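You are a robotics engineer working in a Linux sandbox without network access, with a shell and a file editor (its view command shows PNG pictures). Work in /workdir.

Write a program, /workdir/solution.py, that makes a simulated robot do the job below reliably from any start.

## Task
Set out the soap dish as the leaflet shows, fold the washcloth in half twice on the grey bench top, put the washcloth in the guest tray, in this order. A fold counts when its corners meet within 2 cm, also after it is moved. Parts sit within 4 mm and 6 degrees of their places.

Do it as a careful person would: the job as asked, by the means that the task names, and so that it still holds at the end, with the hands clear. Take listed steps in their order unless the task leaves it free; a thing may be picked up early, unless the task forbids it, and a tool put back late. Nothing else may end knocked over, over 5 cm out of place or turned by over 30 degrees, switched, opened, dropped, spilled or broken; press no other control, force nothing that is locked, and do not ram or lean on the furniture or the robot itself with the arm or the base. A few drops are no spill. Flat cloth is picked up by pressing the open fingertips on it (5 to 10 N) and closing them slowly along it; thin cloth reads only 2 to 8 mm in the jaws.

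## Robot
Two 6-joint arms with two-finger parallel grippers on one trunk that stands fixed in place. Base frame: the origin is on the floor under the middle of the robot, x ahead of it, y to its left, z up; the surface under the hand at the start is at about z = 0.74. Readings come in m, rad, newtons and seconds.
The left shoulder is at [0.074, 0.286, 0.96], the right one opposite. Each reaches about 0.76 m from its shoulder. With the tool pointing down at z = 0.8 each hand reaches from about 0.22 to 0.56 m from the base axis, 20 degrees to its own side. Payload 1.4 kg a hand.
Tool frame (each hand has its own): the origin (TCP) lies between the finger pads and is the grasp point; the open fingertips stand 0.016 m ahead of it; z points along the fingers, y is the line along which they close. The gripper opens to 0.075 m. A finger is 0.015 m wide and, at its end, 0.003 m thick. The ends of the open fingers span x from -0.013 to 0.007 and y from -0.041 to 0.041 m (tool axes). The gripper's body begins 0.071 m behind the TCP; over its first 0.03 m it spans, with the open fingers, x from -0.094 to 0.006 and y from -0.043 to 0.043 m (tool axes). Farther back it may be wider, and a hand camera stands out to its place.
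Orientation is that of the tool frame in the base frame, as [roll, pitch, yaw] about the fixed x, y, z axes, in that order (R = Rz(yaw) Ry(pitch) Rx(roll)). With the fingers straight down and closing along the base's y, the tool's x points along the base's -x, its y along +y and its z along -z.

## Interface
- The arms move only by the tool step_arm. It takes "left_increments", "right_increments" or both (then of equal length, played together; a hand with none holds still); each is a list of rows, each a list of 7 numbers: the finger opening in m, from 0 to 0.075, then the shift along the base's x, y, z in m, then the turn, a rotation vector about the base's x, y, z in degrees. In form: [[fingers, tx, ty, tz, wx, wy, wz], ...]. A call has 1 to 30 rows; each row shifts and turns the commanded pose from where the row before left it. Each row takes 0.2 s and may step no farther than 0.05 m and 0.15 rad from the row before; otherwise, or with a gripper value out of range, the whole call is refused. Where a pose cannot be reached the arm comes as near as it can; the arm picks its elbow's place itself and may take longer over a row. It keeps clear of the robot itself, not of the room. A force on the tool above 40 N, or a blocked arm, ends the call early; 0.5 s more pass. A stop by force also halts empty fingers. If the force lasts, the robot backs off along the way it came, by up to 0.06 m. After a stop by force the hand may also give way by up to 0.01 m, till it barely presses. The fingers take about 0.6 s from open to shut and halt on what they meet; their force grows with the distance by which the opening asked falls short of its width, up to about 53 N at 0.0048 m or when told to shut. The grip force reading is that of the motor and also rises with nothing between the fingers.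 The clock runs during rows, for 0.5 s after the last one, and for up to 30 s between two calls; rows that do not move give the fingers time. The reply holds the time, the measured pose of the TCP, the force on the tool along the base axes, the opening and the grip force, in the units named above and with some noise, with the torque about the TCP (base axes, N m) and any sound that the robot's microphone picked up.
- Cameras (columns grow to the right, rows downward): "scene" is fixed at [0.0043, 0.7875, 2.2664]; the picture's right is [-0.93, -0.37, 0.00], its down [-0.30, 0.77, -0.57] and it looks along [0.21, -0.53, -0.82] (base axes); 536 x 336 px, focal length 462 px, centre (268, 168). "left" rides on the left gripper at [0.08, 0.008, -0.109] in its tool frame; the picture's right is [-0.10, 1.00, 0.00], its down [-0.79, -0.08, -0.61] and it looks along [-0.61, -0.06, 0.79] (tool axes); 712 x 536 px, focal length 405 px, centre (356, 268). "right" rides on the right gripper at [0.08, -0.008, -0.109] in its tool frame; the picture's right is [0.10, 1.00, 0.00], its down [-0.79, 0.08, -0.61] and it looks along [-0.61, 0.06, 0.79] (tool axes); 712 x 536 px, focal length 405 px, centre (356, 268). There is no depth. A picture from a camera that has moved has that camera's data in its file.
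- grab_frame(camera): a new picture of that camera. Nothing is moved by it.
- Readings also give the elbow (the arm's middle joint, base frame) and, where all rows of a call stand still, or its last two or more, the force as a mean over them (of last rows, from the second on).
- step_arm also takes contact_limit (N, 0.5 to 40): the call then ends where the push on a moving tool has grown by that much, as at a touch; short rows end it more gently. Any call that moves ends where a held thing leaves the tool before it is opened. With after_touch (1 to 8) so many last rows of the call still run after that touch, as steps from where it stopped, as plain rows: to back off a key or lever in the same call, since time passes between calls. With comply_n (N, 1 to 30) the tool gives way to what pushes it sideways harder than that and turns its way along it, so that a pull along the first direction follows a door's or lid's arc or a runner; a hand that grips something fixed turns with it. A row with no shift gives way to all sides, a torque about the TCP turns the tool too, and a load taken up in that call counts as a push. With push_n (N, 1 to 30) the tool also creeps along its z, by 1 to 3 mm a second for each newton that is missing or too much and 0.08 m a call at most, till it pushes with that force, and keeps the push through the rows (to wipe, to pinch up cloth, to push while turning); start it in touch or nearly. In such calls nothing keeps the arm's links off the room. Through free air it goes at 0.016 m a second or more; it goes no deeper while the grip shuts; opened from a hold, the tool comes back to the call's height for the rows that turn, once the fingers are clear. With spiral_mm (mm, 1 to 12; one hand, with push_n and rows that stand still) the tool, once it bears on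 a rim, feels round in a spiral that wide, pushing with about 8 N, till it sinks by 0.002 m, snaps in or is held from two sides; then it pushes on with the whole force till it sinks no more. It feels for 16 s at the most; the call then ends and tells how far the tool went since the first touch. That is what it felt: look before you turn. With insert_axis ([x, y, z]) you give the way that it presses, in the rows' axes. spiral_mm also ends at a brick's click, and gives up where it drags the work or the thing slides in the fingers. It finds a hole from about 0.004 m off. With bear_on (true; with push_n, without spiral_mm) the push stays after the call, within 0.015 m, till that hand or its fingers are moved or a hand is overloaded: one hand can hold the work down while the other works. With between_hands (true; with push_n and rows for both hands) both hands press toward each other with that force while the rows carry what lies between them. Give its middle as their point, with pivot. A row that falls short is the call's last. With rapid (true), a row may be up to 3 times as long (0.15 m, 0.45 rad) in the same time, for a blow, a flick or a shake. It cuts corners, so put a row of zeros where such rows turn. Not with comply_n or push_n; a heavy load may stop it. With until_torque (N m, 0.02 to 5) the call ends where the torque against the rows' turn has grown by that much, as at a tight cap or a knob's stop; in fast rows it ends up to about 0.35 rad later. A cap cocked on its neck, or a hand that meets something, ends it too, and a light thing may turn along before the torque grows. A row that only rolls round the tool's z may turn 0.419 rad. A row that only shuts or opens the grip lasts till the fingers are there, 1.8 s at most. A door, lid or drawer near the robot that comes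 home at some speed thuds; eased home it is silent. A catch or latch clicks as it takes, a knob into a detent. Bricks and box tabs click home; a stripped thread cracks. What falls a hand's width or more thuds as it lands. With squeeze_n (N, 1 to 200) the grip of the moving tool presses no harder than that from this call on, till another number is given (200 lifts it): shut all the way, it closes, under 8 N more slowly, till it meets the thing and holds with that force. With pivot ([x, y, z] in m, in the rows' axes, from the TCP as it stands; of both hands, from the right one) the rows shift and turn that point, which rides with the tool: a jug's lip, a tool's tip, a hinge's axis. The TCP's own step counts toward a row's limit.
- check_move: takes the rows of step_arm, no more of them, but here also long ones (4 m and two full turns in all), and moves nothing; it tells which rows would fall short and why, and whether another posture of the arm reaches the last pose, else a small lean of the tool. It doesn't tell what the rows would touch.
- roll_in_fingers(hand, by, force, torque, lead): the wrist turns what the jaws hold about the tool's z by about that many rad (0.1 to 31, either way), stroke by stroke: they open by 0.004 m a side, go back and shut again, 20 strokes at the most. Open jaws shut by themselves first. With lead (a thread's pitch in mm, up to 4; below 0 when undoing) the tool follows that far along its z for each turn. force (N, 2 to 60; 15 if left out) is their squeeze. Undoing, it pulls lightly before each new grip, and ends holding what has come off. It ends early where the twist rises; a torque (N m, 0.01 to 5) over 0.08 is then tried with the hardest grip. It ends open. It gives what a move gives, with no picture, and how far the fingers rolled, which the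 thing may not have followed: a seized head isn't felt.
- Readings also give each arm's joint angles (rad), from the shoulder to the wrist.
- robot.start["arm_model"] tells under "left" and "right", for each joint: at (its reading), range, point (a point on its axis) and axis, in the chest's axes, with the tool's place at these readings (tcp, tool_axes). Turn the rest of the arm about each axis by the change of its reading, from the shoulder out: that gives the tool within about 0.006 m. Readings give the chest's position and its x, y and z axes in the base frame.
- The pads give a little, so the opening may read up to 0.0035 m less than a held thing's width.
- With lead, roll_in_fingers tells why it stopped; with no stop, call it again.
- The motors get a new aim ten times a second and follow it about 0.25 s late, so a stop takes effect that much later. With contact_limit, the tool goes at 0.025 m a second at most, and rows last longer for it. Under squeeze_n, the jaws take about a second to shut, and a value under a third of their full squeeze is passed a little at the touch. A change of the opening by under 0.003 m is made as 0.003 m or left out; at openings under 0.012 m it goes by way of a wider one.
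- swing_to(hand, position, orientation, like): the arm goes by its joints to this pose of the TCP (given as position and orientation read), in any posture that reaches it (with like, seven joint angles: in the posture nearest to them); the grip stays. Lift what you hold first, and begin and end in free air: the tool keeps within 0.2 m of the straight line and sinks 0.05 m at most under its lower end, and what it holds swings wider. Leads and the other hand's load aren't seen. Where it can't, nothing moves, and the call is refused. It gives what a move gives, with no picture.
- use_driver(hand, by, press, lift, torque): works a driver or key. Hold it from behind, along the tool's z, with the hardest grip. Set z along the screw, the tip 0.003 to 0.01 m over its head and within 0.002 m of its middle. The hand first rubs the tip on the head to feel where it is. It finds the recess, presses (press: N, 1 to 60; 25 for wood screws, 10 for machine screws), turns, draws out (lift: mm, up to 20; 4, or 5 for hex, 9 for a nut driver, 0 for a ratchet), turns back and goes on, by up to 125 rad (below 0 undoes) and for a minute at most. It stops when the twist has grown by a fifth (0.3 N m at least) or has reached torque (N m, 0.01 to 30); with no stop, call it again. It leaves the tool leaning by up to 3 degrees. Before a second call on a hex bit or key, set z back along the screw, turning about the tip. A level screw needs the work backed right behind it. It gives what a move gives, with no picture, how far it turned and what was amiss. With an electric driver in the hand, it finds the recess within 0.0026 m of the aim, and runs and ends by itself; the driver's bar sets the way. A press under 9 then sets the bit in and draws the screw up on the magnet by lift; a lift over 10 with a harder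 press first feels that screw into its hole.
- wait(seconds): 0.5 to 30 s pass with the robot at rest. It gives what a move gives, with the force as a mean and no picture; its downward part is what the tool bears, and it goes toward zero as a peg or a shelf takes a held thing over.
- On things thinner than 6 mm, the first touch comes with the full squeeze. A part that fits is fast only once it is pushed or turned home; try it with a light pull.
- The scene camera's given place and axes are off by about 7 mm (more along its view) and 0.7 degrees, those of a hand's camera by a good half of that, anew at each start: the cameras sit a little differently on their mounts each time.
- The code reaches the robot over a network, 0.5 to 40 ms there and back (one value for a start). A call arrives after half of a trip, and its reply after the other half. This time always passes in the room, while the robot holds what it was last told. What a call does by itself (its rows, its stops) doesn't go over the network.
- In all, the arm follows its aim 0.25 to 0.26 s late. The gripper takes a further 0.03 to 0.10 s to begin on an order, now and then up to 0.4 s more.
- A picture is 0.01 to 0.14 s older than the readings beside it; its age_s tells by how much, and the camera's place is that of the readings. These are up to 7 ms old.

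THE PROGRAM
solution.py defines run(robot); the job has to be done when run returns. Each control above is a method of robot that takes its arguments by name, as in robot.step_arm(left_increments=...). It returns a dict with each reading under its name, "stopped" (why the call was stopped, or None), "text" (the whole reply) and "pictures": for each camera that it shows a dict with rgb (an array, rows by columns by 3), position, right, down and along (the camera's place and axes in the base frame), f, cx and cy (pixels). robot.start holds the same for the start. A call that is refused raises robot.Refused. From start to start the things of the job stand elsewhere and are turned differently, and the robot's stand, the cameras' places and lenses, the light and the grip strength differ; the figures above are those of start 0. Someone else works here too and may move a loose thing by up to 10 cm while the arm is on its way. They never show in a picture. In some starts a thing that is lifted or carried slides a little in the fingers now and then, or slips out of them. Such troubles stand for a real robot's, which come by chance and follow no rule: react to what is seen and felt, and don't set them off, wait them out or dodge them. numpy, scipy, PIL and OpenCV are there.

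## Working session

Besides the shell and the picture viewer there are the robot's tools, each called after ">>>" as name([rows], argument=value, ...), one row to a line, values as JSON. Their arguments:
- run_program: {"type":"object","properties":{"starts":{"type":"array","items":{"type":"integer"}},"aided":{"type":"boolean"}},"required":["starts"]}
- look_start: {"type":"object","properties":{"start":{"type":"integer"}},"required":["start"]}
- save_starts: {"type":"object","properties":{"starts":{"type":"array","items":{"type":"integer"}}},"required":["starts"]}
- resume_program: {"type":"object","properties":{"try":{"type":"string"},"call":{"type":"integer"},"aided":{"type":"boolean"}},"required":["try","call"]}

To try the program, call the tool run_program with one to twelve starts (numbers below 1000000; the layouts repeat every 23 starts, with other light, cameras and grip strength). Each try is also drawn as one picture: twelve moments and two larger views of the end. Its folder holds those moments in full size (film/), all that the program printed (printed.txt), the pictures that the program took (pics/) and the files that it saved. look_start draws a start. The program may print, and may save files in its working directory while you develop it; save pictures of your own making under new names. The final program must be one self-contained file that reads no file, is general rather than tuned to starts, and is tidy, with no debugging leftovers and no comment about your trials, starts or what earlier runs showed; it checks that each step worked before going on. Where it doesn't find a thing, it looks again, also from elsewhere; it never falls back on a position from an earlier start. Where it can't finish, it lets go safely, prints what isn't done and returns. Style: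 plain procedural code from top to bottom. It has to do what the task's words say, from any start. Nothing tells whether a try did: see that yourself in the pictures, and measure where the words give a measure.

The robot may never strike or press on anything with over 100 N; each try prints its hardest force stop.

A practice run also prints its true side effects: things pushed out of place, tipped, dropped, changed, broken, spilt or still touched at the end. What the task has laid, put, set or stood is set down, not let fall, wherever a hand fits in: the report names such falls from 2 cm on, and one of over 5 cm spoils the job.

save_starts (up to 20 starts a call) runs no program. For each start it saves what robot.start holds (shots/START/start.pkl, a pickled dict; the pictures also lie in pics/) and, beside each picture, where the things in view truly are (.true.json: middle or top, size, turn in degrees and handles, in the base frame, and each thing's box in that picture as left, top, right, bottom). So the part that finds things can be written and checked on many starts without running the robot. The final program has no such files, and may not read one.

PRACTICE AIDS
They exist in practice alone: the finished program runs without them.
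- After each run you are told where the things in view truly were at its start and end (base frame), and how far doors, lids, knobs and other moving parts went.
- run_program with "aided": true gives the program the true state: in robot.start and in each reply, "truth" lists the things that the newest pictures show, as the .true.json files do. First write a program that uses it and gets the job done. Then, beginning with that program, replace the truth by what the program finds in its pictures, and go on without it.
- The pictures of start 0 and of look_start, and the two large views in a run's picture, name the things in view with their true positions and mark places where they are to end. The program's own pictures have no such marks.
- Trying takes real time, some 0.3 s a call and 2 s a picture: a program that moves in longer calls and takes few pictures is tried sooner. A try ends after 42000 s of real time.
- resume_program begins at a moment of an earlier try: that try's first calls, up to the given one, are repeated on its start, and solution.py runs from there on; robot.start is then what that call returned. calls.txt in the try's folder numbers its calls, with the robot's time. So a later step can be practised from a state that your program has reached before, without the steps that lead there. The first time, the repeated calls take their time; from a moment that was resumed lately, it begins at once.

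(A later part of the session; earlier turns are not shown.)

```bash
cd /workdir; cat src/50_cloth.py | head -520
```

```text
# ------------------------------------------------------------------ seeing the cloth

SIDE = 0.272    # of the cloth when it lies flat
FINE = 0.001    # cell of its outline
BLUNT = 12      # the cost of taking a place on the outline that is no corner

# By the number of its folds: the size of the cloth's outline; how far that size, its sides and its corners
# may be off; and the level of its edge.
FOLDED_SIZE = np.array([(0.275, 0.275), (0.140, 0.281), (0.144, 0.136)])
FOLDED_PLAY = np.array([(0.011, 0.011, 0.008, 0.011), (0.005, 0.013, 0.013, 0.015), (0.011, 0.0075, 0.011, 0.014)])
EDGE_LEVEL = (0.002, 0.006, 0.012)


def cloth_outline(views, middle, level=0.002, span=0.3):
    """The outline of the green patch near middle that all the views agree on: points 1 mm apart,
    anticlockwise, and for each whether it is the cloth's own edge and not that of a view."""
    grid = grid_over(middle[:2] - span, middle[:2] + span, FINE)
    green, seen = np.ones(grid.shape[:2], bool), np.zeros(grid.shape[:2], bool)
    for view in views:
        view = view | {"blind": ndimage.maximum_filter(view["blind"], 15)}
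        tone, shown = from_above(view, cv2.blur(shade(view, GREEN), (3, 3)), BENCH_Z + level, grid)
        green &= (tone > 0.27) | (shown == 0)
        seen |= shown > 0
    mask = cv2.morphologyEx((green & seen).astype(np.uint8), cv2.MORPH_CLOSE, np.ones((3, 3)))
    _, labels, stats, centres = cv2.connectedComponentsWithStats(cv2.morphologyEx(mask, cv2.MORPH_OPEN, np.ones((3, 3))))
    pieces = (stats[:, cv2.CC_STAT_AREA] > 800) & (np.linalg.norm(centres * FINE - span, axis=1) < 0.2)
    mask = (pieces[labels] & (labels > 0)).astype(np.uint8)
    if not mask.any():
        return None
    mask |= cv2.fillConvexPoly(0 * mask, cv2.convexHull(cv2.findNonZero(mask)), 1) & ~seen
    contour = max(cv2.findContours(mask, cv2.RETR_EXTERNAL, cv2.CHAIN_APPROX_NONE)[0], key=cv2.contourArea)
    if cv2.contourArea(contour) * FINE ** 2 < 0.004:
        return None
    columns, rows = contour[::-1 if cv2.contourArea(contour, True) > 0 else 1, 0].T
    points = ndimage.gaussian_filter1d(grid[rows, columns], 1.0, axis=0, mode="wrap")
    along = np.cumsum(np.linalg.norm(points - np.roll(points, 1, 0), axis=1))
    even = np.searchsorted(along, np.arange(0, along[-1], FINE))
    sure = ndimage.minimum_filter(seen, 7, mode="constant")[rows, columns]
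    return {"points": points[even], "sure": sure[even], "area": cv2.contourArea(contour) * FINE ** 2,
            "middle": np.r_[(points.min(0) + points.max(0)) / 2, BENCH_Z]}


def grip_points(outline):
    """The outline's corners, and some places between them: for each its index and place, its heading into
    the cloth, and how unlike a square's corner it is."""
    points = outline["points"] @ [1, 1j]
    legs = {count: (np.roll(points, -count) - points, np.roll(points, count) - points) for count in (12, 32)}
    near, far = (np.angle(behind / (ahead + 1e-9)) % (2 * np.pi) for ahead, behind in legs.values())
    costs = (np.maximum(near - 95 * DEG, 0) / (15 * DEG)) ** 2 + ((far - 90 * DEG) / (25 * DEG)) ** 2
    sharp = (near + far == ndimage.minimum_filter1d(near + far, 41, mode="wrap")) & (np.maximum(near, far) < 135 * DEG)
    blunt = (np.arange(len(points)) % 30 == 0) & (far < 190 * DEG) & ~ndimage.maximum_filter1d(sharp, 41, mode="wrap")
    usable = ndimage.minimum_filter1d(outline["sure"], 25, mode="wrap") & (bench_margin(outline["points"]) > -0.005)
    return [{"index": i, "place": np.r_[outline["points"][i], BENCH_Z], "inwards": np.angle(legs[32][0][i]) + far[i] / 2,
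             "cost": min(costs[i], 7) if sharp[i] else BLUNT} for i in np.flatnonzero((sharp | blunt) & usable)]


def edge_cost(outline, first, second):
    """How unlike one of the cloth's edges the outline is, from one grip point anticlockwise to another."""
    points = np.roll(outline["points"] @ [1, 1j], -first["index"])
    points = points[:(second["index"] - first["index"]) % len(points) + 1] - points[0]
    bulge, excess = (points / np.exp(1j * np.angle(points[-1]))).imag, len(points) * FINE - SIDE - 0.008
    better, worse = sorted([first["cost"], second["cost"]])
    return max(120 * excess, -10 * excess) - 28 * bulge.min() + 90 * bulge.max() + 0.6 * better + 0.5 * worse


def box_of(outline, yaw=0.0):
    """The four straight sides that follow an outline, as a box whose x axis is near yaw: its pose, size and
    corners (near right, far right, far left, near left), and how far the outline strays from it."""
    points = outline["points"]
    angle = cv2.minAreaRect((points * 1000).astype(np.float32))[2] * DEG
    axes = yaw_matrix(yaw + wrap(angle - yaw, np.pi / 2))[:2, :2]
    local = points @ axes
    low, high = local.min(0), local.max(0)
    lines = {}
    for axis in (0, 1):
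        inner = outline["sure"] & (abs(local[:, 1 - axis] - (low + high)[1 - axis] / 2) < 0.42 * (high - low)[1 - axis])
        for end, edge in ((-1, low[axis]), (1, high[axis])):
            side = local[inner & (abs(local[:, axis] - edge) < 0.25 * (high - low)[axis])]
            lines[axis, end] = np.polyfit(side[:, 1 - axis], side[:, axis], 1) if len(side) > 30 else (0.0, edge)
    corners = []
    for sx, sy in ((-1, -1), (1, -1), (1, 1), (-1, 1)):
        (a, b), (c, d) = lines[0, sx], lines[1, sy]
        corners.append(axes @ np.linalg.solve([[1, -a], [-c, 1]], [b, d]))
    corners = np.c_[corners, np.full(4, BENCH_Z)]
    along, across = np.array([[-1, 1, 1, -1], [-1, -1, 1, 1]]) @ corners / 2
    both = unit(along) + unit(np.cross(across, UP))
    strays = [abs(cv2.pointPolygonTest(corners[:, :2].astype(np.float32), point, True))
              for point in points[outline["sure"]].tolist()]
    return {"pose": (corners.mean(0), yaw_matrix(np.arctan2(both[1], both[0]))), "corners": corners,
            "size": np.linalg.norm([along, across], axis=1), "stray": max(strays, default=1.0),
            "gaps": np.linalg.norm(points - corners[:, None, :2], axis=2).min(1)}


def lies_folded(box, folds, slack=1.0):
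    """Whether a box is that of the cloth with so many neat folds."""
    return (np.r_[abs(box["size"] - FOLDED_SIZE[folds]), box["stray"], box["gaps"].max()] < slack * FOLDED_PLAY[folds]).all()


def look_at_cloth(middle, folds):
    """The cloth's outline in pictures from both hands, with the fingers shut and out of the way."""
    for _ in range(3):
        views = []
        for hand in HANDS:
            ARM[hand]["grip"] = 0.0
            views.append(go_look(hand, np.r_[middle[:2], BENCH_Z], 0.42 - 0.05 * folds, lean=-25 * DEG, above=(5 + 4 * folds) * DEG))
        outline = cloth_outline([view for view in views if view], middle, EDGE_LEVEL[folds])
        if not outline or np.linalg.norm((outline["middle"] - middle)[:2]) < 0.06:
            break
        middle = outline["middle"]
    dbg("BOX", folds, bx(outline and box_of(outline)), outline and outline["area"] / SIDE ** 2, cloth_log(f"look {folds}"))
    return outline


def find_cloth(folds=0):
    """Looks for the cloth where the fixed camera shows it, and then all over the bench."""
    for hand in HANDS:
        park(hand)
    middle = work_place()
    rough = cloth_outline([look("scene")], middle, span=0.36)
    for place in ([rough["middle"]] if rough else []) + [middle, middle - 0.15 * Y, middle + 0.15 * Y]:
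        outline = look_at_cloth(place, folds)
        if outline:
            return outline
    return None


def work_place():
    """The middle of the part of the bench that both hands reach and that has room for the flat cloth."""
    position, axes = THINGS["tray"]
    tray_edge = position[1] + abs(axes[1, :2]) @ SHAPES["tray"]["size"][:2] / 2
    y = min(max(0.02, tray_edge + SIDE / 2 + 0.04), BENCH["left"] - SIDE / 2 - 0.03)
    return np.array([max(BENCH["front"] + 0.165, 0.41), y, BENCH_Z])


def fold_place():
    """Where the middle of the first fold is laid down, with the rest of the cloth beyond it."""
    return np.array([max(BENCH["front"] + 0.05, 0.345), work_place()[1], BENCH_Z])


# ------------------------------------------------------------------ handling the cloth

def clears_stand(hand, pose):
    """Whether the hand's camera and wrist keep ahead of the robot's own stand, or above it."""
    tcp, joints, _ = chain(hand, joints_for(hand, [pose])[0][0])
    camera = tcp[0] + tcp[1] @ (ARM[hand]["camera"][0] + TIP)
    return (camera[0] > 0.2 or camera[2] > 0.885) and (joints[3, 0] > 0.19 or joints[3, 2] > 0.93)


def pinch_pose(hand, point, yaw, least=10 * DEG):
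    """The fingertips' pose for a pinch at this point, leaning as little as the reach allows; or None."""
    for lean in [*np.arange(least, 33 * DEG, 2 * DEG), 4 * DEG]:
        pose = point, tool_axes(yaw, lean)
        if in_reach(hand, [pose, raised(pose, 0.06)], 0.06) and clears_stand(hand, pose):
            return pose
    return None


def glide(stops, step=0.02, **options):
    """Takes the fingertips through these poses without a halt, tipping the tools where the reach needs it.
    If the call is cut short, they go on from where they are."""
    last, paths = {hand: hand_pose(hand) for hand in stops[0]}, {hand: [] for hand in stops[0]}
    for stop in stops:
        count = 1 + int(max(apart(last[hand], pose, 0.18) for hand, pose in stop.items()) / step)
        for hand, pose in stop.items():
            paths[hand] += [lifted_joints(hand, between(last[hand], pose, (i + 1) / count)) for i in range(count)]
        last = stop
    for _ in range(3):
        if follow(paths, **options):
            break
        reached = sum(np.linalg.norm(path - ARM[hand]["q"], axis=1) for hand, path in paths.items()).argmin()
        paths = {hand: path[reached:] for hand, path in paths.items()}


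def shifted(poses, shift):
    return {hand: (pose[0] + shift, pose[1]) for hand, pose in poses.items()}


def holds_cloth(hands):
    return all(ARM[hand]["width"] > 0.001 for hand in hands)


def hover_over(hand, pose, opening, level=0.002, height=0.06):
    """Goes over a place where the cloth is to be pinched, and gives its outline as seen from there."""
    ARM[hand]["grip"] = opening
    travel(hand, raised(pose, height), 0.84)
    return cloth_outline([still_look(hand)], pose[0], level)


def poise(poses):
    """Brings the fingertips to these poses with care that both stand equally high."""
    move(poses, 0.012)
    for slack in (0.0015, 0.0015, 0.0018, 0.0022, 0.003):
        off = {hand: joints_for(hand, [pose])[0] for hand, pose in poses.items() if apart(hand_pose(hand), pose, 0.12) > slack}
        if off:
            follow(off)


def shut_slowly(hands):
    widths = {hand: min(ARM[hand]["width"], ARM[hand]["grip"]) for hand in hands}
    steps = np.arange(1, 3 + max(max(widths.values()) - 0.012, 0) // 0.004) * 0.004
    return send({hand: still_rows(list(np.where(width - steps > 0.0119, width - steps, 0.0)) + [0.0, 0.0])
                 for hand, width in widths.items()}, squeeze_n=200)


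def pinch(poses, thickness=0.003, force=7):
    """Presses the open fingertips on the cloth and closes them slowly along it."""
    poise(shifted(poses, (thickness + 0.007) * UP))
    dbg("over", pinch_log(poses))
    move(shifted(poses, (thickness - 0.002) * UP), 0.005, touching=True)
    for _ in range(3):
        press(poses, force)
        dbg("pressed", pinch_log(poses))
        if shut_slowly(poses):
            break
    dbg("closed", pinch_log(poses))
    for hand in poses:
        ARM[hand]["grip"] = 0.0
    return holds_cloth(poses)


def release(hands, opening=0.03):
    """Opens the fingers on cloth that lies on something, and draws them back clear of it."""
    for hand in hands:
        ARM[hand]["grip"] = opening
    for _ in range(2):
        if send({hand: still_rows([opening] * 3) for hand in hands}):
            break
    poses = {hand: hand_pose(hand) for hand in hands}
    glide([{hand: (pose[0] + 0.06 * UP - 0.07 * pose[1][:, 2] * [1, 1, 0], pose[1]) for hand, pose in poses.items()}], 0.014)


def drape(ends, way, path):
    """Lays down cloth that hangs from the hands, so that it trails behind them. They go along way to the
    poses ends; path tells how far before and how high over these they pass."""
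    stops = [shifted(ends, height * UP - before * way) for before, height in path]
    glide(stops[:1], rest=3)
    dbg("hanging", cloth_log("hanging"), [ps(hand_pose(hand)) for hand in ends])
    glide(stops[1:], 0.015)
    dbg("draped", pinch_log(stops[-1]), cloth_log("draped"))
    held = holds_cloth(ends)
    release(ends)
    return held


def path_onto_bench(length, thickness):
    """A path for drape that drags the lower edge a good way, so that no corner stays tucked under."""
    return [(length + 0.1, length + 0.038), (length + 0.06, length - 0.004), (length, length - 0.032),
            (0.04, 0.04), (0.0, 0.008 + thickness)]


# ------------------------------------------------------------------ spreading the cloth

def corner_grip(hand, corner, way):
    """How to pinch a corner so that it lies untwisted once the hands have drawn the cloth along way:
    the cost, pose and opening of the pinch and the hand's last heading; None if out of reach."""
    side, opening = 1 if hand == "left" else -1, 0.03 if corner["cost"] < BLUNT else 0.045
    for cost, across in enumerate(np.array([45, 70, -45, 90, 20, 0, -20]) * DEG):   # best across an edge
        twist, last = side * way[0] * across, 90 * DEG + way[0] * (45 * DEG - across)
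        inset = 0.022 + 0.003 * abs(np.sin(2 * twist)) + (opening / 2 - 0.018) * np.sin(twist) ** 2
        point = corner["place"] + inset * heading(corner["inwards"] - 10 * DEG * np.sin(2 * twist))
        pose = last < 120 * DEG and pinch_pose(hand, point, corner["inwards"] + twist)
        if pose:
            return {"cost": 0.3 * cost, "pose": pose, "opening": opening, "last": -side * np.clip(last, 40 * DEG, 90 * DEG)}
    return None


def arm_points(hand, pose):
    """Points along the forearm and round the hand, with the fingertips at this pose."""
    joints = chain(hand, joints_for(hand, [pose])[0][0])[1]
    body = pose[0] + np.array([(0, 0, 0), (-0.06, 0, -0.1), (0.06, 0, -0.12)]) @ pose[1].T
    return np.r_[np.linspace(joints[2], joints[3], 5), joints[4:], body]


def out_of_the_way(left, right):
    """The left hand's pose, leant away and moved aside as little as leaves room for a pinch by the right hand."""
    taken = np.r_[arm_points("right", right), arm_points("right", raised(right, 0.06))]
    points = np.linspace(left[0], np.r_[right[0][:2], left[0][2]] + 0.22 * Y, 11)
    poses = [left] + [(point, tool_axes(-80 * DEG, 38 * DEG)) for point in points]
    return next((pose for pose in poses if in_reach("left", [pose]) and clears_stand("left", pose)
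                 and cdist(arm_points("left", pose), taken).min() > 0.125), poses[-1])


def blame_on(point, doubts):
    """doubts lists places with what counts against taking them."""
    return sum(blame for place, blame in doubts if np.linalg.norm(point["place"] - place) < 0.03)


def choose_corners(outline, doubts):
    """The two places of the outline that most likely are the ends of one of the cloth's edges, and the way to draw them."""
    edges, plans = [], []
    for ends in permutations(grip_points(outline), 2):
        if 0.16 < np.linalg.norm(ends[0]["place"] - ends[1]["place"]) < SIDE + 0.025:
            edges.append((edge_cost(outline, *ends) + sum(blame_on(end, doubts) for end in ends), ends))
    for (cost, ends), sign in product(sorted(edges, key=lambda edge: edge[0])[:20], (-1, 1)):
        corners = dict(zip(HANDS, ends[::-sign]))
        across = unit(corners["left"]["place"] - corners["right"]["place"])[1]
        left, right = (across > -0.1 and corner_grip(hand, corners[hand], sign * X) for hand in HANDS)
        if left and right:
            start = raised(left["pose"], 0.025)
            drag = np.linalg.norm(out_of_the_way(start, right["pose"])[0] - start[0])
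            plans.append((cost + 0.2 * (left["cost"] + right["cost"]) + 3 * drag - 0.7 * across, corners, sign * X))
    dbg("pairs", [(round(float(p[0]), 1), p[1]["left"]["place"][:2].round(3).tolist(), p[1]["right"]["place"][:2].round(3).tolist(), int(p[2][0])) for p in sorted(plans, key=lambda p: p[0])[:3]])
    return min(plans, key=lambda plan: plan[0])[1:] if plans else None


def corner_near(outline, corner):
    """The grip point of a closer look that stands for this corner: the corner as it was if a finger hides it."""
    if not outline:
        return None
    near = [(point["cost"] + (np.linalg.norm(point["place"] - corner["place"]) / 0.018) ** 2, point)
            for point in grip_points(outline)]
    if np.linalg.norm(outline["points"][~outline["sure"]] - corner["place"][:2], axis=1).min(initial=1) < 0.013:
        near.append((BLUNT - 2, corner))
    cost, point = min(near, key=lambda entry: entry[0], default=(np.inf, None))
    return point if cost < 2 * BLUNT else None


def pinch_corner(hand, corner, way):
    """Goes over a corner, chooses the pinch anew from what shows there, and lifts the corner a little.
    Gives the hand's heading for laying it down, or None."""
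    grip = corner_grip(hand, corner, way)
    for _ in range(3):
        corner = corner_near(hover_over(hand, grip["pose"], grip["opening"]), corner)
        grip = corner and corner_grip(hand, corner, way)
        dbg("corner", hand, corner and (corner["place"][:2], round(corner["inwards"] / DEG), round(float(corner["cost"]), 1)), grip and (ps(grip["pose"]), round(grip["last"] / DEG)))
        if not grip:
            break
        ARM[hand]["grip"] = grip["opening"]
        pinch({hand: grip["pose"]})
        glide([{hand: raised(grip["pose"], 0.025)}], 0.01)
        if holds_cloth([hand]):
            return grip["last"]
    return None


def take_corners(corners, way):
    """Pinches one corner after the other. Gives the last headings of the hands that got theirs, and lets go
    unless both did."""
    park("right")
    yaws = {}
    for hand in HANDS:
        if yaws:
            glide([{"left": out_of_the_way(hand_pose("left"), corner_grip(hand, corners[hand], way)["pose"])}], 0.012)
            dbg("aside", cloth_log("aside"))
        yaw = pinch_corner(hand, corners[hand], way)
        if yaw is None:
            release(["left"])
            break
        yaws[hand] = yaw
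    return yaws


def trail_out(hand):
    """Lays down cloth that hangs from one hand, drawn out aslant so that its corners show."""
    side = 1 if hand == "left" else -1
    way = heading(side * 140 * DEG)
    park(OTHER[hand])
    drape({hand: (work_place() + 0.17 * way, tool_axes(-side * 50 * DEG, 10 * DEG))}, way,
          [(0.34, 0.37), (0.31, 0.3), (0.12, 0.09), (0.0, 0.012)])


def spread(yaws, way):
    """Lifts the cloth by the two held corners, stretches their edge and draws it down flat onto the bench.
    Gives the places where these corners then lie."""
    middle = work_place()

    def parted(half, x=0.38, z=BENCH_Z + 0.3):
        lean = np.interp(half, (0.05, 0.11), (30, 16)) * DEG
        return {hand: (np.array([x, middle[1] + side * half, z]), tool_axes(yaws[hand], lean)) for hand, side in zip(HANDS, (1, -1))}

    half = min(np.linalg.norm(hand_pose("left")[0] - hand_pose("right")[0]) / 2, 0.106)
    glide([{hand: raised(hand_pose(hand), 0.08) for hand in HANDS}, parted(half)])
    while half < 0.165 and holds_cloth(HANDS) and (hand_pose("left")[0] - hand_pose("right")[0])[1] / 2 > half - 0.003:
        half += 0.006
        glide([parted(half)])
        dbg("stretch", half, (hand_pose("left")[0] - hand_pose("right")[0]) / 2)
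    if not holds_cloth(HANDS):
        trail_out(max(HANDS, key=lambda hand: ARM[hand]["width"]))
        return []
    ends = parted(half, middle[0] + 0.125 * way[0], BENCH_Z)
    sweep = ((0.28, 0.29), (0.25, 0.24), (0.2, 0.205), (0.08, 0.2))   # combs the lower corners backwards
    glide([shifted(ends, height * UP - before * way) for before, height in sweep])
    glide([shifted(ends, 0.29 * UP - 0.08 * way)])
    drape(ends, way, [(0.3, 0.29), (0.275, 0.245), (0.22, 0.19), (0.115, 0.085), (0.0, 0.012)])
    return [ends[hand][0] + 0.016 * (way + side * Y) for hand, side in zip(HANDS, (1, -1))]


def shake_out(outline, doubts=()):
    """Lifts the cloth by one corner, so that it falls open, and lays it down on the free part of the bench."""
    grips = [(point["cost"] + blame_on(point, doubts) + grip["cost"], hand, point)
             for hand in HANDS for point in grip_points(outline) if (grip := corner_grip(hand, point, -X))]
    if grips:
        _, hand, point = min(grips, key=lambda entry: entry[0])
        park(OTHER[hand])
        if pinch_corner(hand, point, -X):
            glide([{hand: raised(hand_pose(hand), 0.32)}])
            trail_out(hand)


def lay_flat(outline, doubts):
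    """Spreads the cloth till the pictures show it flat. Gives its outline then, or None."""
    for attempt in range(12):
        if not outline or lies_folded(box_of(outline), 0, 1 + 0.08 * attempt):
            return outline
        choice = choose_corners(outline, doubts)
        if not choice or len(doubts) > 4 or (attempt == 0 and outline["area"] < 0.31 * SIDE ** 2):
            shake_out(outline, doubts)
            doubts = []
        elif len(yaws := take_corners(*choice)) < 2:
            doubts = doubts + [(choice[0][HANDS[len(yaws)]]["place"], 4)]
        else:
            doubts = [(place, 1) for place in spread(yaws, choice[1])]
        outline = find_cloth()
    return None


# ------------------------------------------------------------------ folding the cloth

def box_near(outline, box):
    """The box as a closer look shows it, if it still lies there."""
    seen = outline and box_of(outline, yaw_of(box["pose"][1]))
    dbg("box near", bx(seen))
    return seen if seen and np.linalg.norm(seen["pose"][0] - box["pose"][0]) < 0.03 else None


def close_box(hand, box, folds):
    """The box of a cloth with so many folds as a close picture from this hand shows it, or None."""
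    middle, ARM[hand]["grip"] = box["pose"][0], 0.0
    swing = yaw_of(box["pose"][1]) - bearing(hand, middle)
    view = go_look(hand, middle, 0.14 + 0.6 * box["size"].max(), swing, -12 * DEG, above=16 * DEG)
    return view and box_near(cloth_outline([view], middle, EDGE_LEVEL[folds]), box)


def side_grip(hand, box):
    """The pose for a pinch at the middle of the box's left or right side."""
    side = 1 if hand == "left" else -1
    axes = box["pose"][1]
    point = box["corners"][[2, 3] if hand == "left" else [0, 1]].mean(0) + axes @ [0.0051 - side * 0.0013, -side * 0.02, 0]
    return pinch_pose(hand, point, yaw_of(axes) - side * np.pi / 2, 12 * DEG)


def pinch_sides(box, opening):
    poses = {}
    for hand in HANDS:
        pose = side_grip(hand, box)
        seen = pose and box_near(hover_over(hand, pose, opening), box)
        poses[hand] = seen and side_grip(hand, seen)
        if not poses[hand]:
            return None
    dbg("fold 1 at", [ps(p) for p in poses.values()])
    if pinch(poses):
        dbg("pinched", cloth_log("pinched"), look("left") and look("right") and "")
        return poses
    return release(HANDS)


def fold_first(box):
    """Pinches the flat cloth at the middle of both sides, lifts it till the halves hang together, and lays it down."""
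    opening = 0.05
    poses = pinch_sides(box, opening)
    if not poses:
        return False
    length = SIDE / 2 - opening / 2 + 0.003
    glide([shifted(poses, (length + 0.038) * UP)])
    half = np.linalg.norm(poses["left"][0] - poses["right"][0]) / 2 + 0.001
    middle = fold_place()
    ends = {hand: tipped((middle + side * half * Y, tool_axes(-side * np.pi / 2, 12 * DEG)), X, 30 * DEG)
            for hand, side in zip(HANDS, (1, -1))}
    return drape(ends, -X, path_onto_bench(length, 0.006))


def slide(hand, grip, frame, goal, thickness):
    """Presses the open fingertips on the cloth and slides it, so that frame comes to goal."""
    ARM[hand]["grip"] = 0.07
    travel(hand, raised(grip, 0.05), 0.84)
    poise({hand: raised(grip, thickness + 0.007)})
    move({hand: raised(grip, thickness - 0.002)}, 0.005, touching=True)
    press([hand], 3)
    held = compose(inverse(frame), raised(grip, hand_pose(hand)[0][2] - grip[0][2]))
    beyond = goal[0] + 0.014 * unit(goal[0] - frame[0]), goal[1]
    count = 2 + int(apart(frame, beyond, 0.1) / 0.008)
    poses = [compose(between(frame, beyond, (i + 1) / count), held) for i in range(count)]
    dbg("slide room", joints_for(hand, poses)[1].min())
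    follow({hand: [lifted_joints(hand, pose) for pose in poses]}, push=3)
    back_off(hand, 0.06)


def over_the_edge(box):
    """Slides the strip till its left end stands out over the bench's edge, and gives its box there."""
    for _ in range(5):
        box = close_box("left", box, 1)
        if not box:
            return None
        axes, end, edge = box["pose"][1], box["corners"][[2, 3]].mean(0), BENCH["left"]
        dbg("overhang", end[1] - edge, edge)
        if 0.015 < end[1] - edge < 0.025 and abs(yaw_of(axes)) < 6 * DEG and abs(end[0] - fold_place()[0] - 0.055) < 0.02:
            return box
        goal = flat_pose(fold_place()[0] + 0.055, edge + 0.0215 - box["size"][1] / 2, BENCH_Z, 0)
        slide("left", (end - 0.065 * axes[:, 1], axes @ tool_axes(-np.pi / 2, 5 * DEG)), box["pose"], goal, 0.006)
        box = box | {"pose": goal}
    return None


def take_end(point, way):
    """Shuts the left hand on both layers of the strip's end at this point. Gives the tool's axes as they would be
    without the tilt, or None if it got nothing."""
    for tilt, lean in product(np.array([55, 50, 45]) * DEG, np.array([10, 15, 20, 25]) * DEG):
        upright = tool_axes(np.arctan2(way[0], -way[1]), lean)
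        grip = tipped((point + 0.005 * UP, upright), way, tilt)
        if in_reach("left", [grip, (grip[0] - 0.05 * way, grip[1])], 0.08):
            break
    dbg("end grip", tilt / DEG, lean / DEG)
    ARM["left"]["grip"] = 0.07
    travel("left", (grip[0] - 0.05 * way + 0.01 * UP, grip[1]), 0.84)
    poise({"left": grip})
    shut_slowly(["left"])
    ARM["left"]["grip"] = 0.0
    dbg("end gripped", look("left") and "", cloth_log("gripped"))
```

```bash
cd /workdir; sed -n 520,760p src/50_cloth.py; cat src/60_job.py
```

```text
    dbg("end gripped", look("left") and "", cloth_log("gripped"))
    return upright if ARM["left"]["width"] > 0.0015 else release(["left"])


def edge_ahead(way):
    """How far the lower half of the strip reaches beyond the left fingertips, along way; None if that doesn't show."""
    view = still_look("left")
    tips = view["hand"][0]
    outline = cloth_outline([view], tips - 0.06 * way, 0.003, 0.15)
    if not outline:
        return None
    points = outline["points"][outline["sure"]] - tips[:2]
    ahead = (points[abs(points @ np.cross(way, UP)[:2] - 0.023) < 0.008] @ way[:2]).max(initial=0.0)
    dbg("edge ahead", ahead, "tips", tips, cloth_log("short"))
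    return ahead if 0.003 < ahead < 0.05 else None


def fold_second(box):
    """Takes both layers of the strip's end where it stands out over the edge, and lays it on the other end."""
    box = over_the_edge(box)
    if not box:
        return False
    corners, way = box["corners"], -box["pose"][1][:, 1]
    start, end = (corners[far] + 0.05 * unit(corners[near] - corners[far]) for far, near in ((2, 3), (1, 0)))
    depth = min(start[1] - BENCH["left"] - 0.003, 0.016)
    upright = take_end(start + depth * way, way)
    if upright is None:
        return False
    radius = SIDE / 2 - depth
    arc = [(-0.97, 0.25, -45), (-0.5, 0.72, -15), (0, 0.85, 10), (0.5, 0.68, 30), (0.8, 0.38, 45)]
    stops = [((start + end) / 2 + radius * (along * way + height * UP), tilt) for along, height, tilt in arc]
    stops.append((end - (depth + 0.002) * way + 0.018 * UP, 50))
    glide([{"left": tipped((point, upright), -way, tilt * DEG)} for point, tilt in stops], 0.013)
    for guess in (0.01, 0.0, 0.0):
        ahead = holds_cloth(["left"]) and edge_ahead(way)
        short = ahead - depth + 0.004 if ahead else guess
        if short < 0.003:
            break
        position, axes = hand_pose("left")
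        glide([{"left": (position + min(short, 0.02) * way, axes)}], 0.006, touching=True)
    dbg("end down", look("left") and "", cloth_log("down"))
    held = holds_cloth(["left"])
    release(["left"], 0.022)
    set_grip("left", 0.05, 3)
    return held


def fold_again(outline, folds):
    """Makes the next fold of a cloth that has so many, anew if the fingers miss it. Gives its outline after that."""
    for _ in range(3):
        (fold_first, fold_second)[folds](box_of(outline))
        outline = find_cloth(folds + 1)
        if not outline or not lies_folded(box_of(outline), folds, 1.5):
            break
    return outline


def fold_twice():
    """Gives the box of the neatly folded cloth, or None. After a fold that comes out askew it begins anew."""
    outline, doubts = find_cloth(), []
    for slack in (1.0, 1.0, 1.15, 1.3, 1.5):
        outline = lay_flat(outline, doubts)
        checkpoint("flat")
        outline = outline and fold_again(outline, 0)
        checkpoint("half")
        if outline and lies_folded(box_of(outline), 1, slack):
            outline = fold_again(outline, 1)
            checkpoint("quarter")
        if not outline:
            break
        box = box_of(outline)
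        if lies_folded(box, 2, slack):
            return box
        fold_ends = box["corners"][[0, 3] if box["size"][1] > 0.2 else [0, 2, 3]]
        doubts = [(end, 6) for end in fold_ends]
    return None


# ------------------------------------------------------------------ bringing the cloth to the tray

def well_middle():
    return compose(THINGS["tray"], flat_pose(0, WELL_Y, TRAY_FLOOR, 0))[0]


def edge_grip(hand, point, inwards, tilt, opening=0.0):
    """The pose of a hand that points along inwards with one finger over the other, the lower one's tip at this point."""
    point = point + opening / 2 * (np.cos(tilt * DEG) * inwards + np.sin(tilt * DEG) * UP)
    return {hand: tipped((point, tool_axes(np.arctan2(-inwards[0], inwards[1]))), inwards, tilt * DEG)}


def grip_all_layers(hand, least):
    """Shuts the fingers on an edge of the folded cloth, and tells whether it is at least this thick."""
    shut_slowly([hand])
    ARM[hand]["grip"] = 0.0
    dbg("layers", hand, ARM[hand]["width"], look(hand) and "", corner_log(hand + " shut"))
    return ARM[hand]["width"] > least


def take_near_side(box):
    """Slides a finger of the left hand along the bench top under the folded cloth's near side, and grips that."""
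    inwards, ARM["left"]["grip"] = box["pose"][1][:, 0], 0.06
    edge = box["corners"][0] + 0.03 * box["pose"][1][:, 1]

    def at(depth, height):
        return edge_grip("left", edge + depth * inwards + height * UP, inwards, 45, 0.06)

    travel("left", at(-0.014, 0.03)["left"], 0.84)
    poise(at(-0.01, 0.01))
    move(at(-0.01, 0.001), 0.005, touching=True)
    press(["left"], 1.5)
    dbg("on bench", pinch_log(at(-0.01, 0.002)))
    level = hand_pose("left")[0][2] - at(0, 0)["left"][0][2]
    for lift in (0.0015, 0.003, 0.0045):
        goal = at(0.006, level + lift)
        move(goal, 0.005, touching=True, contact_limit=25)
        dbg("under", pinch_log(at(0.006, 0.002)), look("left") and "")
        if (goal["left"][0] - hand_pose("left")[0]) @ inwards < 0.004:
            return grip_all_layers("left", 0.006)
        move(at(-0.01, level + lift + 0.0015), 0.005, touching=True)
    return False


def take_right_side(box):
    """The left hand lifts the near side, so that the right side gapes, and lays it on a finger of the right hand."""
    (ahead, inwards, _), low = box["pose"][1].T, hand_pose("left")
    edge = box["corners"][1] - 0.06 * ahead

    def at(depth, height, opening=0.07):
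        return edge_grip("right", edge + depth * inwards + height * UP, inwards, 62, opening)

    glide([{"left": (low[0] + 0.06 * UP + 0.015 * ahead + 0.008 * inwards, low[1])}], 0.012)
    ARM["right"]["grip"] = 0.07
    travel("right", at(-0.03, 0.02)["right"], 0.84)
    poise(at(-0.012, 0.003))
    dbg("before", pinch_log(at(-0.012, 0.003)), look("right") and "", corner_log("propped"))
    if not holds_cloth(["left"]):
        return False
    move(at(0.03, 0.003), 0.007, touching=True)
    dbg("in", pinch_log(at(0.03, 0.003)), look("right") and "")
    glide([{"left": (low[0] - 0.008 * ahead, low[1])}], 0.012)
    ARM["right"]["grip"] = 0.045
    move(at(0.022, 0.006, 0.045), 0.004, touching=True)
    return grip_all_layers("right", 0.0077)


def take_folded(box):
    """Lifts the folded cloth by all four layers of its right side, which keeps their corners together."""
    right = close_box("right", box, 2)
    left = right and close_box("left", right, 2)
    if not left:
        return False
    held = take_near_side(left) and take_right_side(right)
    release(["left"], 0.04)
    park("left")
    if not held:
        release(["right"], 0.045)
        return False
    start, inwards = hand_pose("right")[0], right["pose"][1][:, 1]
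    glide([edge_grip("right", start + 0.045 * UP + 0.005 * inwards, inwards, 62),
           edge_grip("right", np.r_[(start + 0.05 * inwards)[:2], BENCH_Z + 0.205], inwards, 10)], 0.014)
    dbg("hanging", look("right") and "", corner_log("hanging"))
    return holds_cloth(["right"])


def path_into_tray():
    """The right hand's way that lowers the hanging cloth at one side of the compartment and draws it across,
    steep enough to clear the soap dish. Of the four such ways it is the one that the arm follows best."""
    path = ((-0.085, 0.2, 10), (-0.07, 0.135, 12), (-0.028, 0.095, 22), (0.006, 0.06, 36), (0.036, 0.034, 45))
    plans = []
    for angle in np.arange(4) * np.pi / 2:
        way = THINGS["tray"][1] @ heading(angle)
        middle = well_middle() + 0.009 * np.cross(UP, way)
        stops = [edge_grip("right", middle + along * way + up * UP, -way, tilt) for along, up, tilt in path]
        misses = [apart(tip_pose("right", lifted_joints("right", stop["right"])), stop["right"]) for stop in stops]
        plans.append((np.mean(misses), stops))
    dbg("ways", [round(float(p[0]) / 0.06 / DEG) for p in plans], "tray yaw", round(yaw_of(THINGS["tray"][1]) / DEG))
    return min(plans, key=lambda plan: plan[0])[1]


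def lay_in_tray():
    """Lays the hanging cloth down in the compartment, and gives its heading there."""
    stops = path_into_tray()
    glide(stops[:1], 0.016, rest=3)
    if holds_cloth(["right"]):
        glide(stops[1:], 0.011)
        dbg("laid", pinch_log(stops[-1]), look("right") and "", corner_log("laid"))
    release(["right"], 0.03)
    return yaw_of(stops[-1]["right"][1])


def cloth_at_tray():
    """The cloth's outline, if it lies in the tray's compartment or half over its wall."""
    well, ARM["right"]["grip"] = well_middle(), 0.0
    views = [go_look("right", well, 0.28, swing, -15 * DEG, above=16 * DEG) for swing in (-0.4, 0.4)]
    found = measure(views[0], "tray", THINGS["tray"], 0.12)
    note_tray(found["pose"] if found else THINGS["tray"])
    well = well_middle()
    outline = cloth_outline([view for view in views if view], well, TRAY_FLOOR + EDGE_LEVEL[2], 0.17)
    dbg("BOX tray", bx(outline and box_of(outline)), "well", well, outline and overhang(outline), cloth_log("tray"))
    return outline if outline and np.linalg.norm(outline["middle"] - well) < 0.11 else None


def overhang(outline):
    """How far the cloth stands out of the tray's compartment."""
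    return abs((outline["points"] - well_middle()[:2]) @ THINGS["tray"][1][:2, :2]).max() - WELL / 2


def draw_in(outline):
    """Slides cloth that lies partly on the tray's wall to the middle of the compartment."""
    well = well_middle()
    shift = (well - outline["middle"]) * [1, 1, 0]
    point = well - shift + 0.045 * unit(shift)
    yaw = bearing("right", point)
    grip = pinch_pose("right", point, yaw + wrap(np.arctan2(shift[1], shift[0]) - yaw, np.pi), 5 * DEG)
    if grip:
        slide("right", grip, (point, LEVEL), (point + shift, LEVEL), 0.012)


def put_in_tray(box):
    """Brings the folded cloth into the tray. Gives its outline and box there, or None if it lost its shape on the way."""
    for _ in range(4):
        find_tray_with("right")
        if take_folded(box):
            yaw = lay_in_tray()
            outline = cloth_at_tray()
            for _ in range(2):
                if outline and overhang(outline) > 0.003:
                    draw_in(outline)
                    outline = cloth_at_tray()
            if outline:
                return outline, box_of(outline, yaw)
        outline = find_cloth(2)
        box = outline and box_of(outline, yaw_of(box["pose"][1]))
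        if not box or not lies_folded(box, 2, 1.5):
            break
    return None


# ------------------------------------------------------------------ the job

def see_to_cloth():
    """Folds the cloth and lays it in the tray; if it gets there untidy, takes it out and begins anew.
    Tells what is left undone, or None."""
    for slack, last in ((1.15, False), (1.3, False), (1.4, True)):
        box = fold_twice()
        if not box:
            return "the washcloth isn't folded, nor in the tray"
        stowed = put_in_tray(box)
        checkpoint("stowed")
        if stowed and overhang(stowed[0]) < 0.006 and lies_folded(stowed[1], 2, slack):
            return None
        if stowed and not last:
            shake_out(stowed[0])
    return "the washcloth doesn't lie neatly folded in the tray"


def do_job():
    """Takes the steps in their order. Tells what is left undone, or None."""
    if not survey():
        return "the tray or a part of the soap dish wasn't found, so nothing is set out or folded"
    checkpoint("survey")
    for name in PARTS:
        if not set_out(name):
            return f"the {name} isn't in its place, and the washcloth isn't folded, nor in the tray"
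        checkpoint(name)
    checkpoint("parts")
    undone = see_to_cloth()
    if not (is_seated("soap", 1.6) or is_seated("soap", 1.6) or set_out("soap")):
        return "the soap isn't in its place" + (f", and {undone}" if undone else "")
    return undone


def clear_hands():
    """Sets down whatever a hand still holds, and takes both hands away."""
    for hand in HANDS:
        if ARM[hand]["grip"] == 0 and ARM[hand]["width"] > 0.002:
            position, axes = hand_pose(hand)
            move({hand: (np.r_[position[:2], BENCH_Z + 0.008], axes)}, 0.01, touching=True, contact_limit=10)
            let_go(hand)
    for hand in HANDS:
        park(hand)


def run(robot):
    set_up(robot)
    try:
        undone = do_job()
    except robot.Refused as refusal:
        undone = f"the job was broken off, because a call was refused ({refusal})"
    clear_hands()
    print(f"Not done: {undone}." if undone else "The soap dish is set out, and the folded washcloth lies in the tray.")
```

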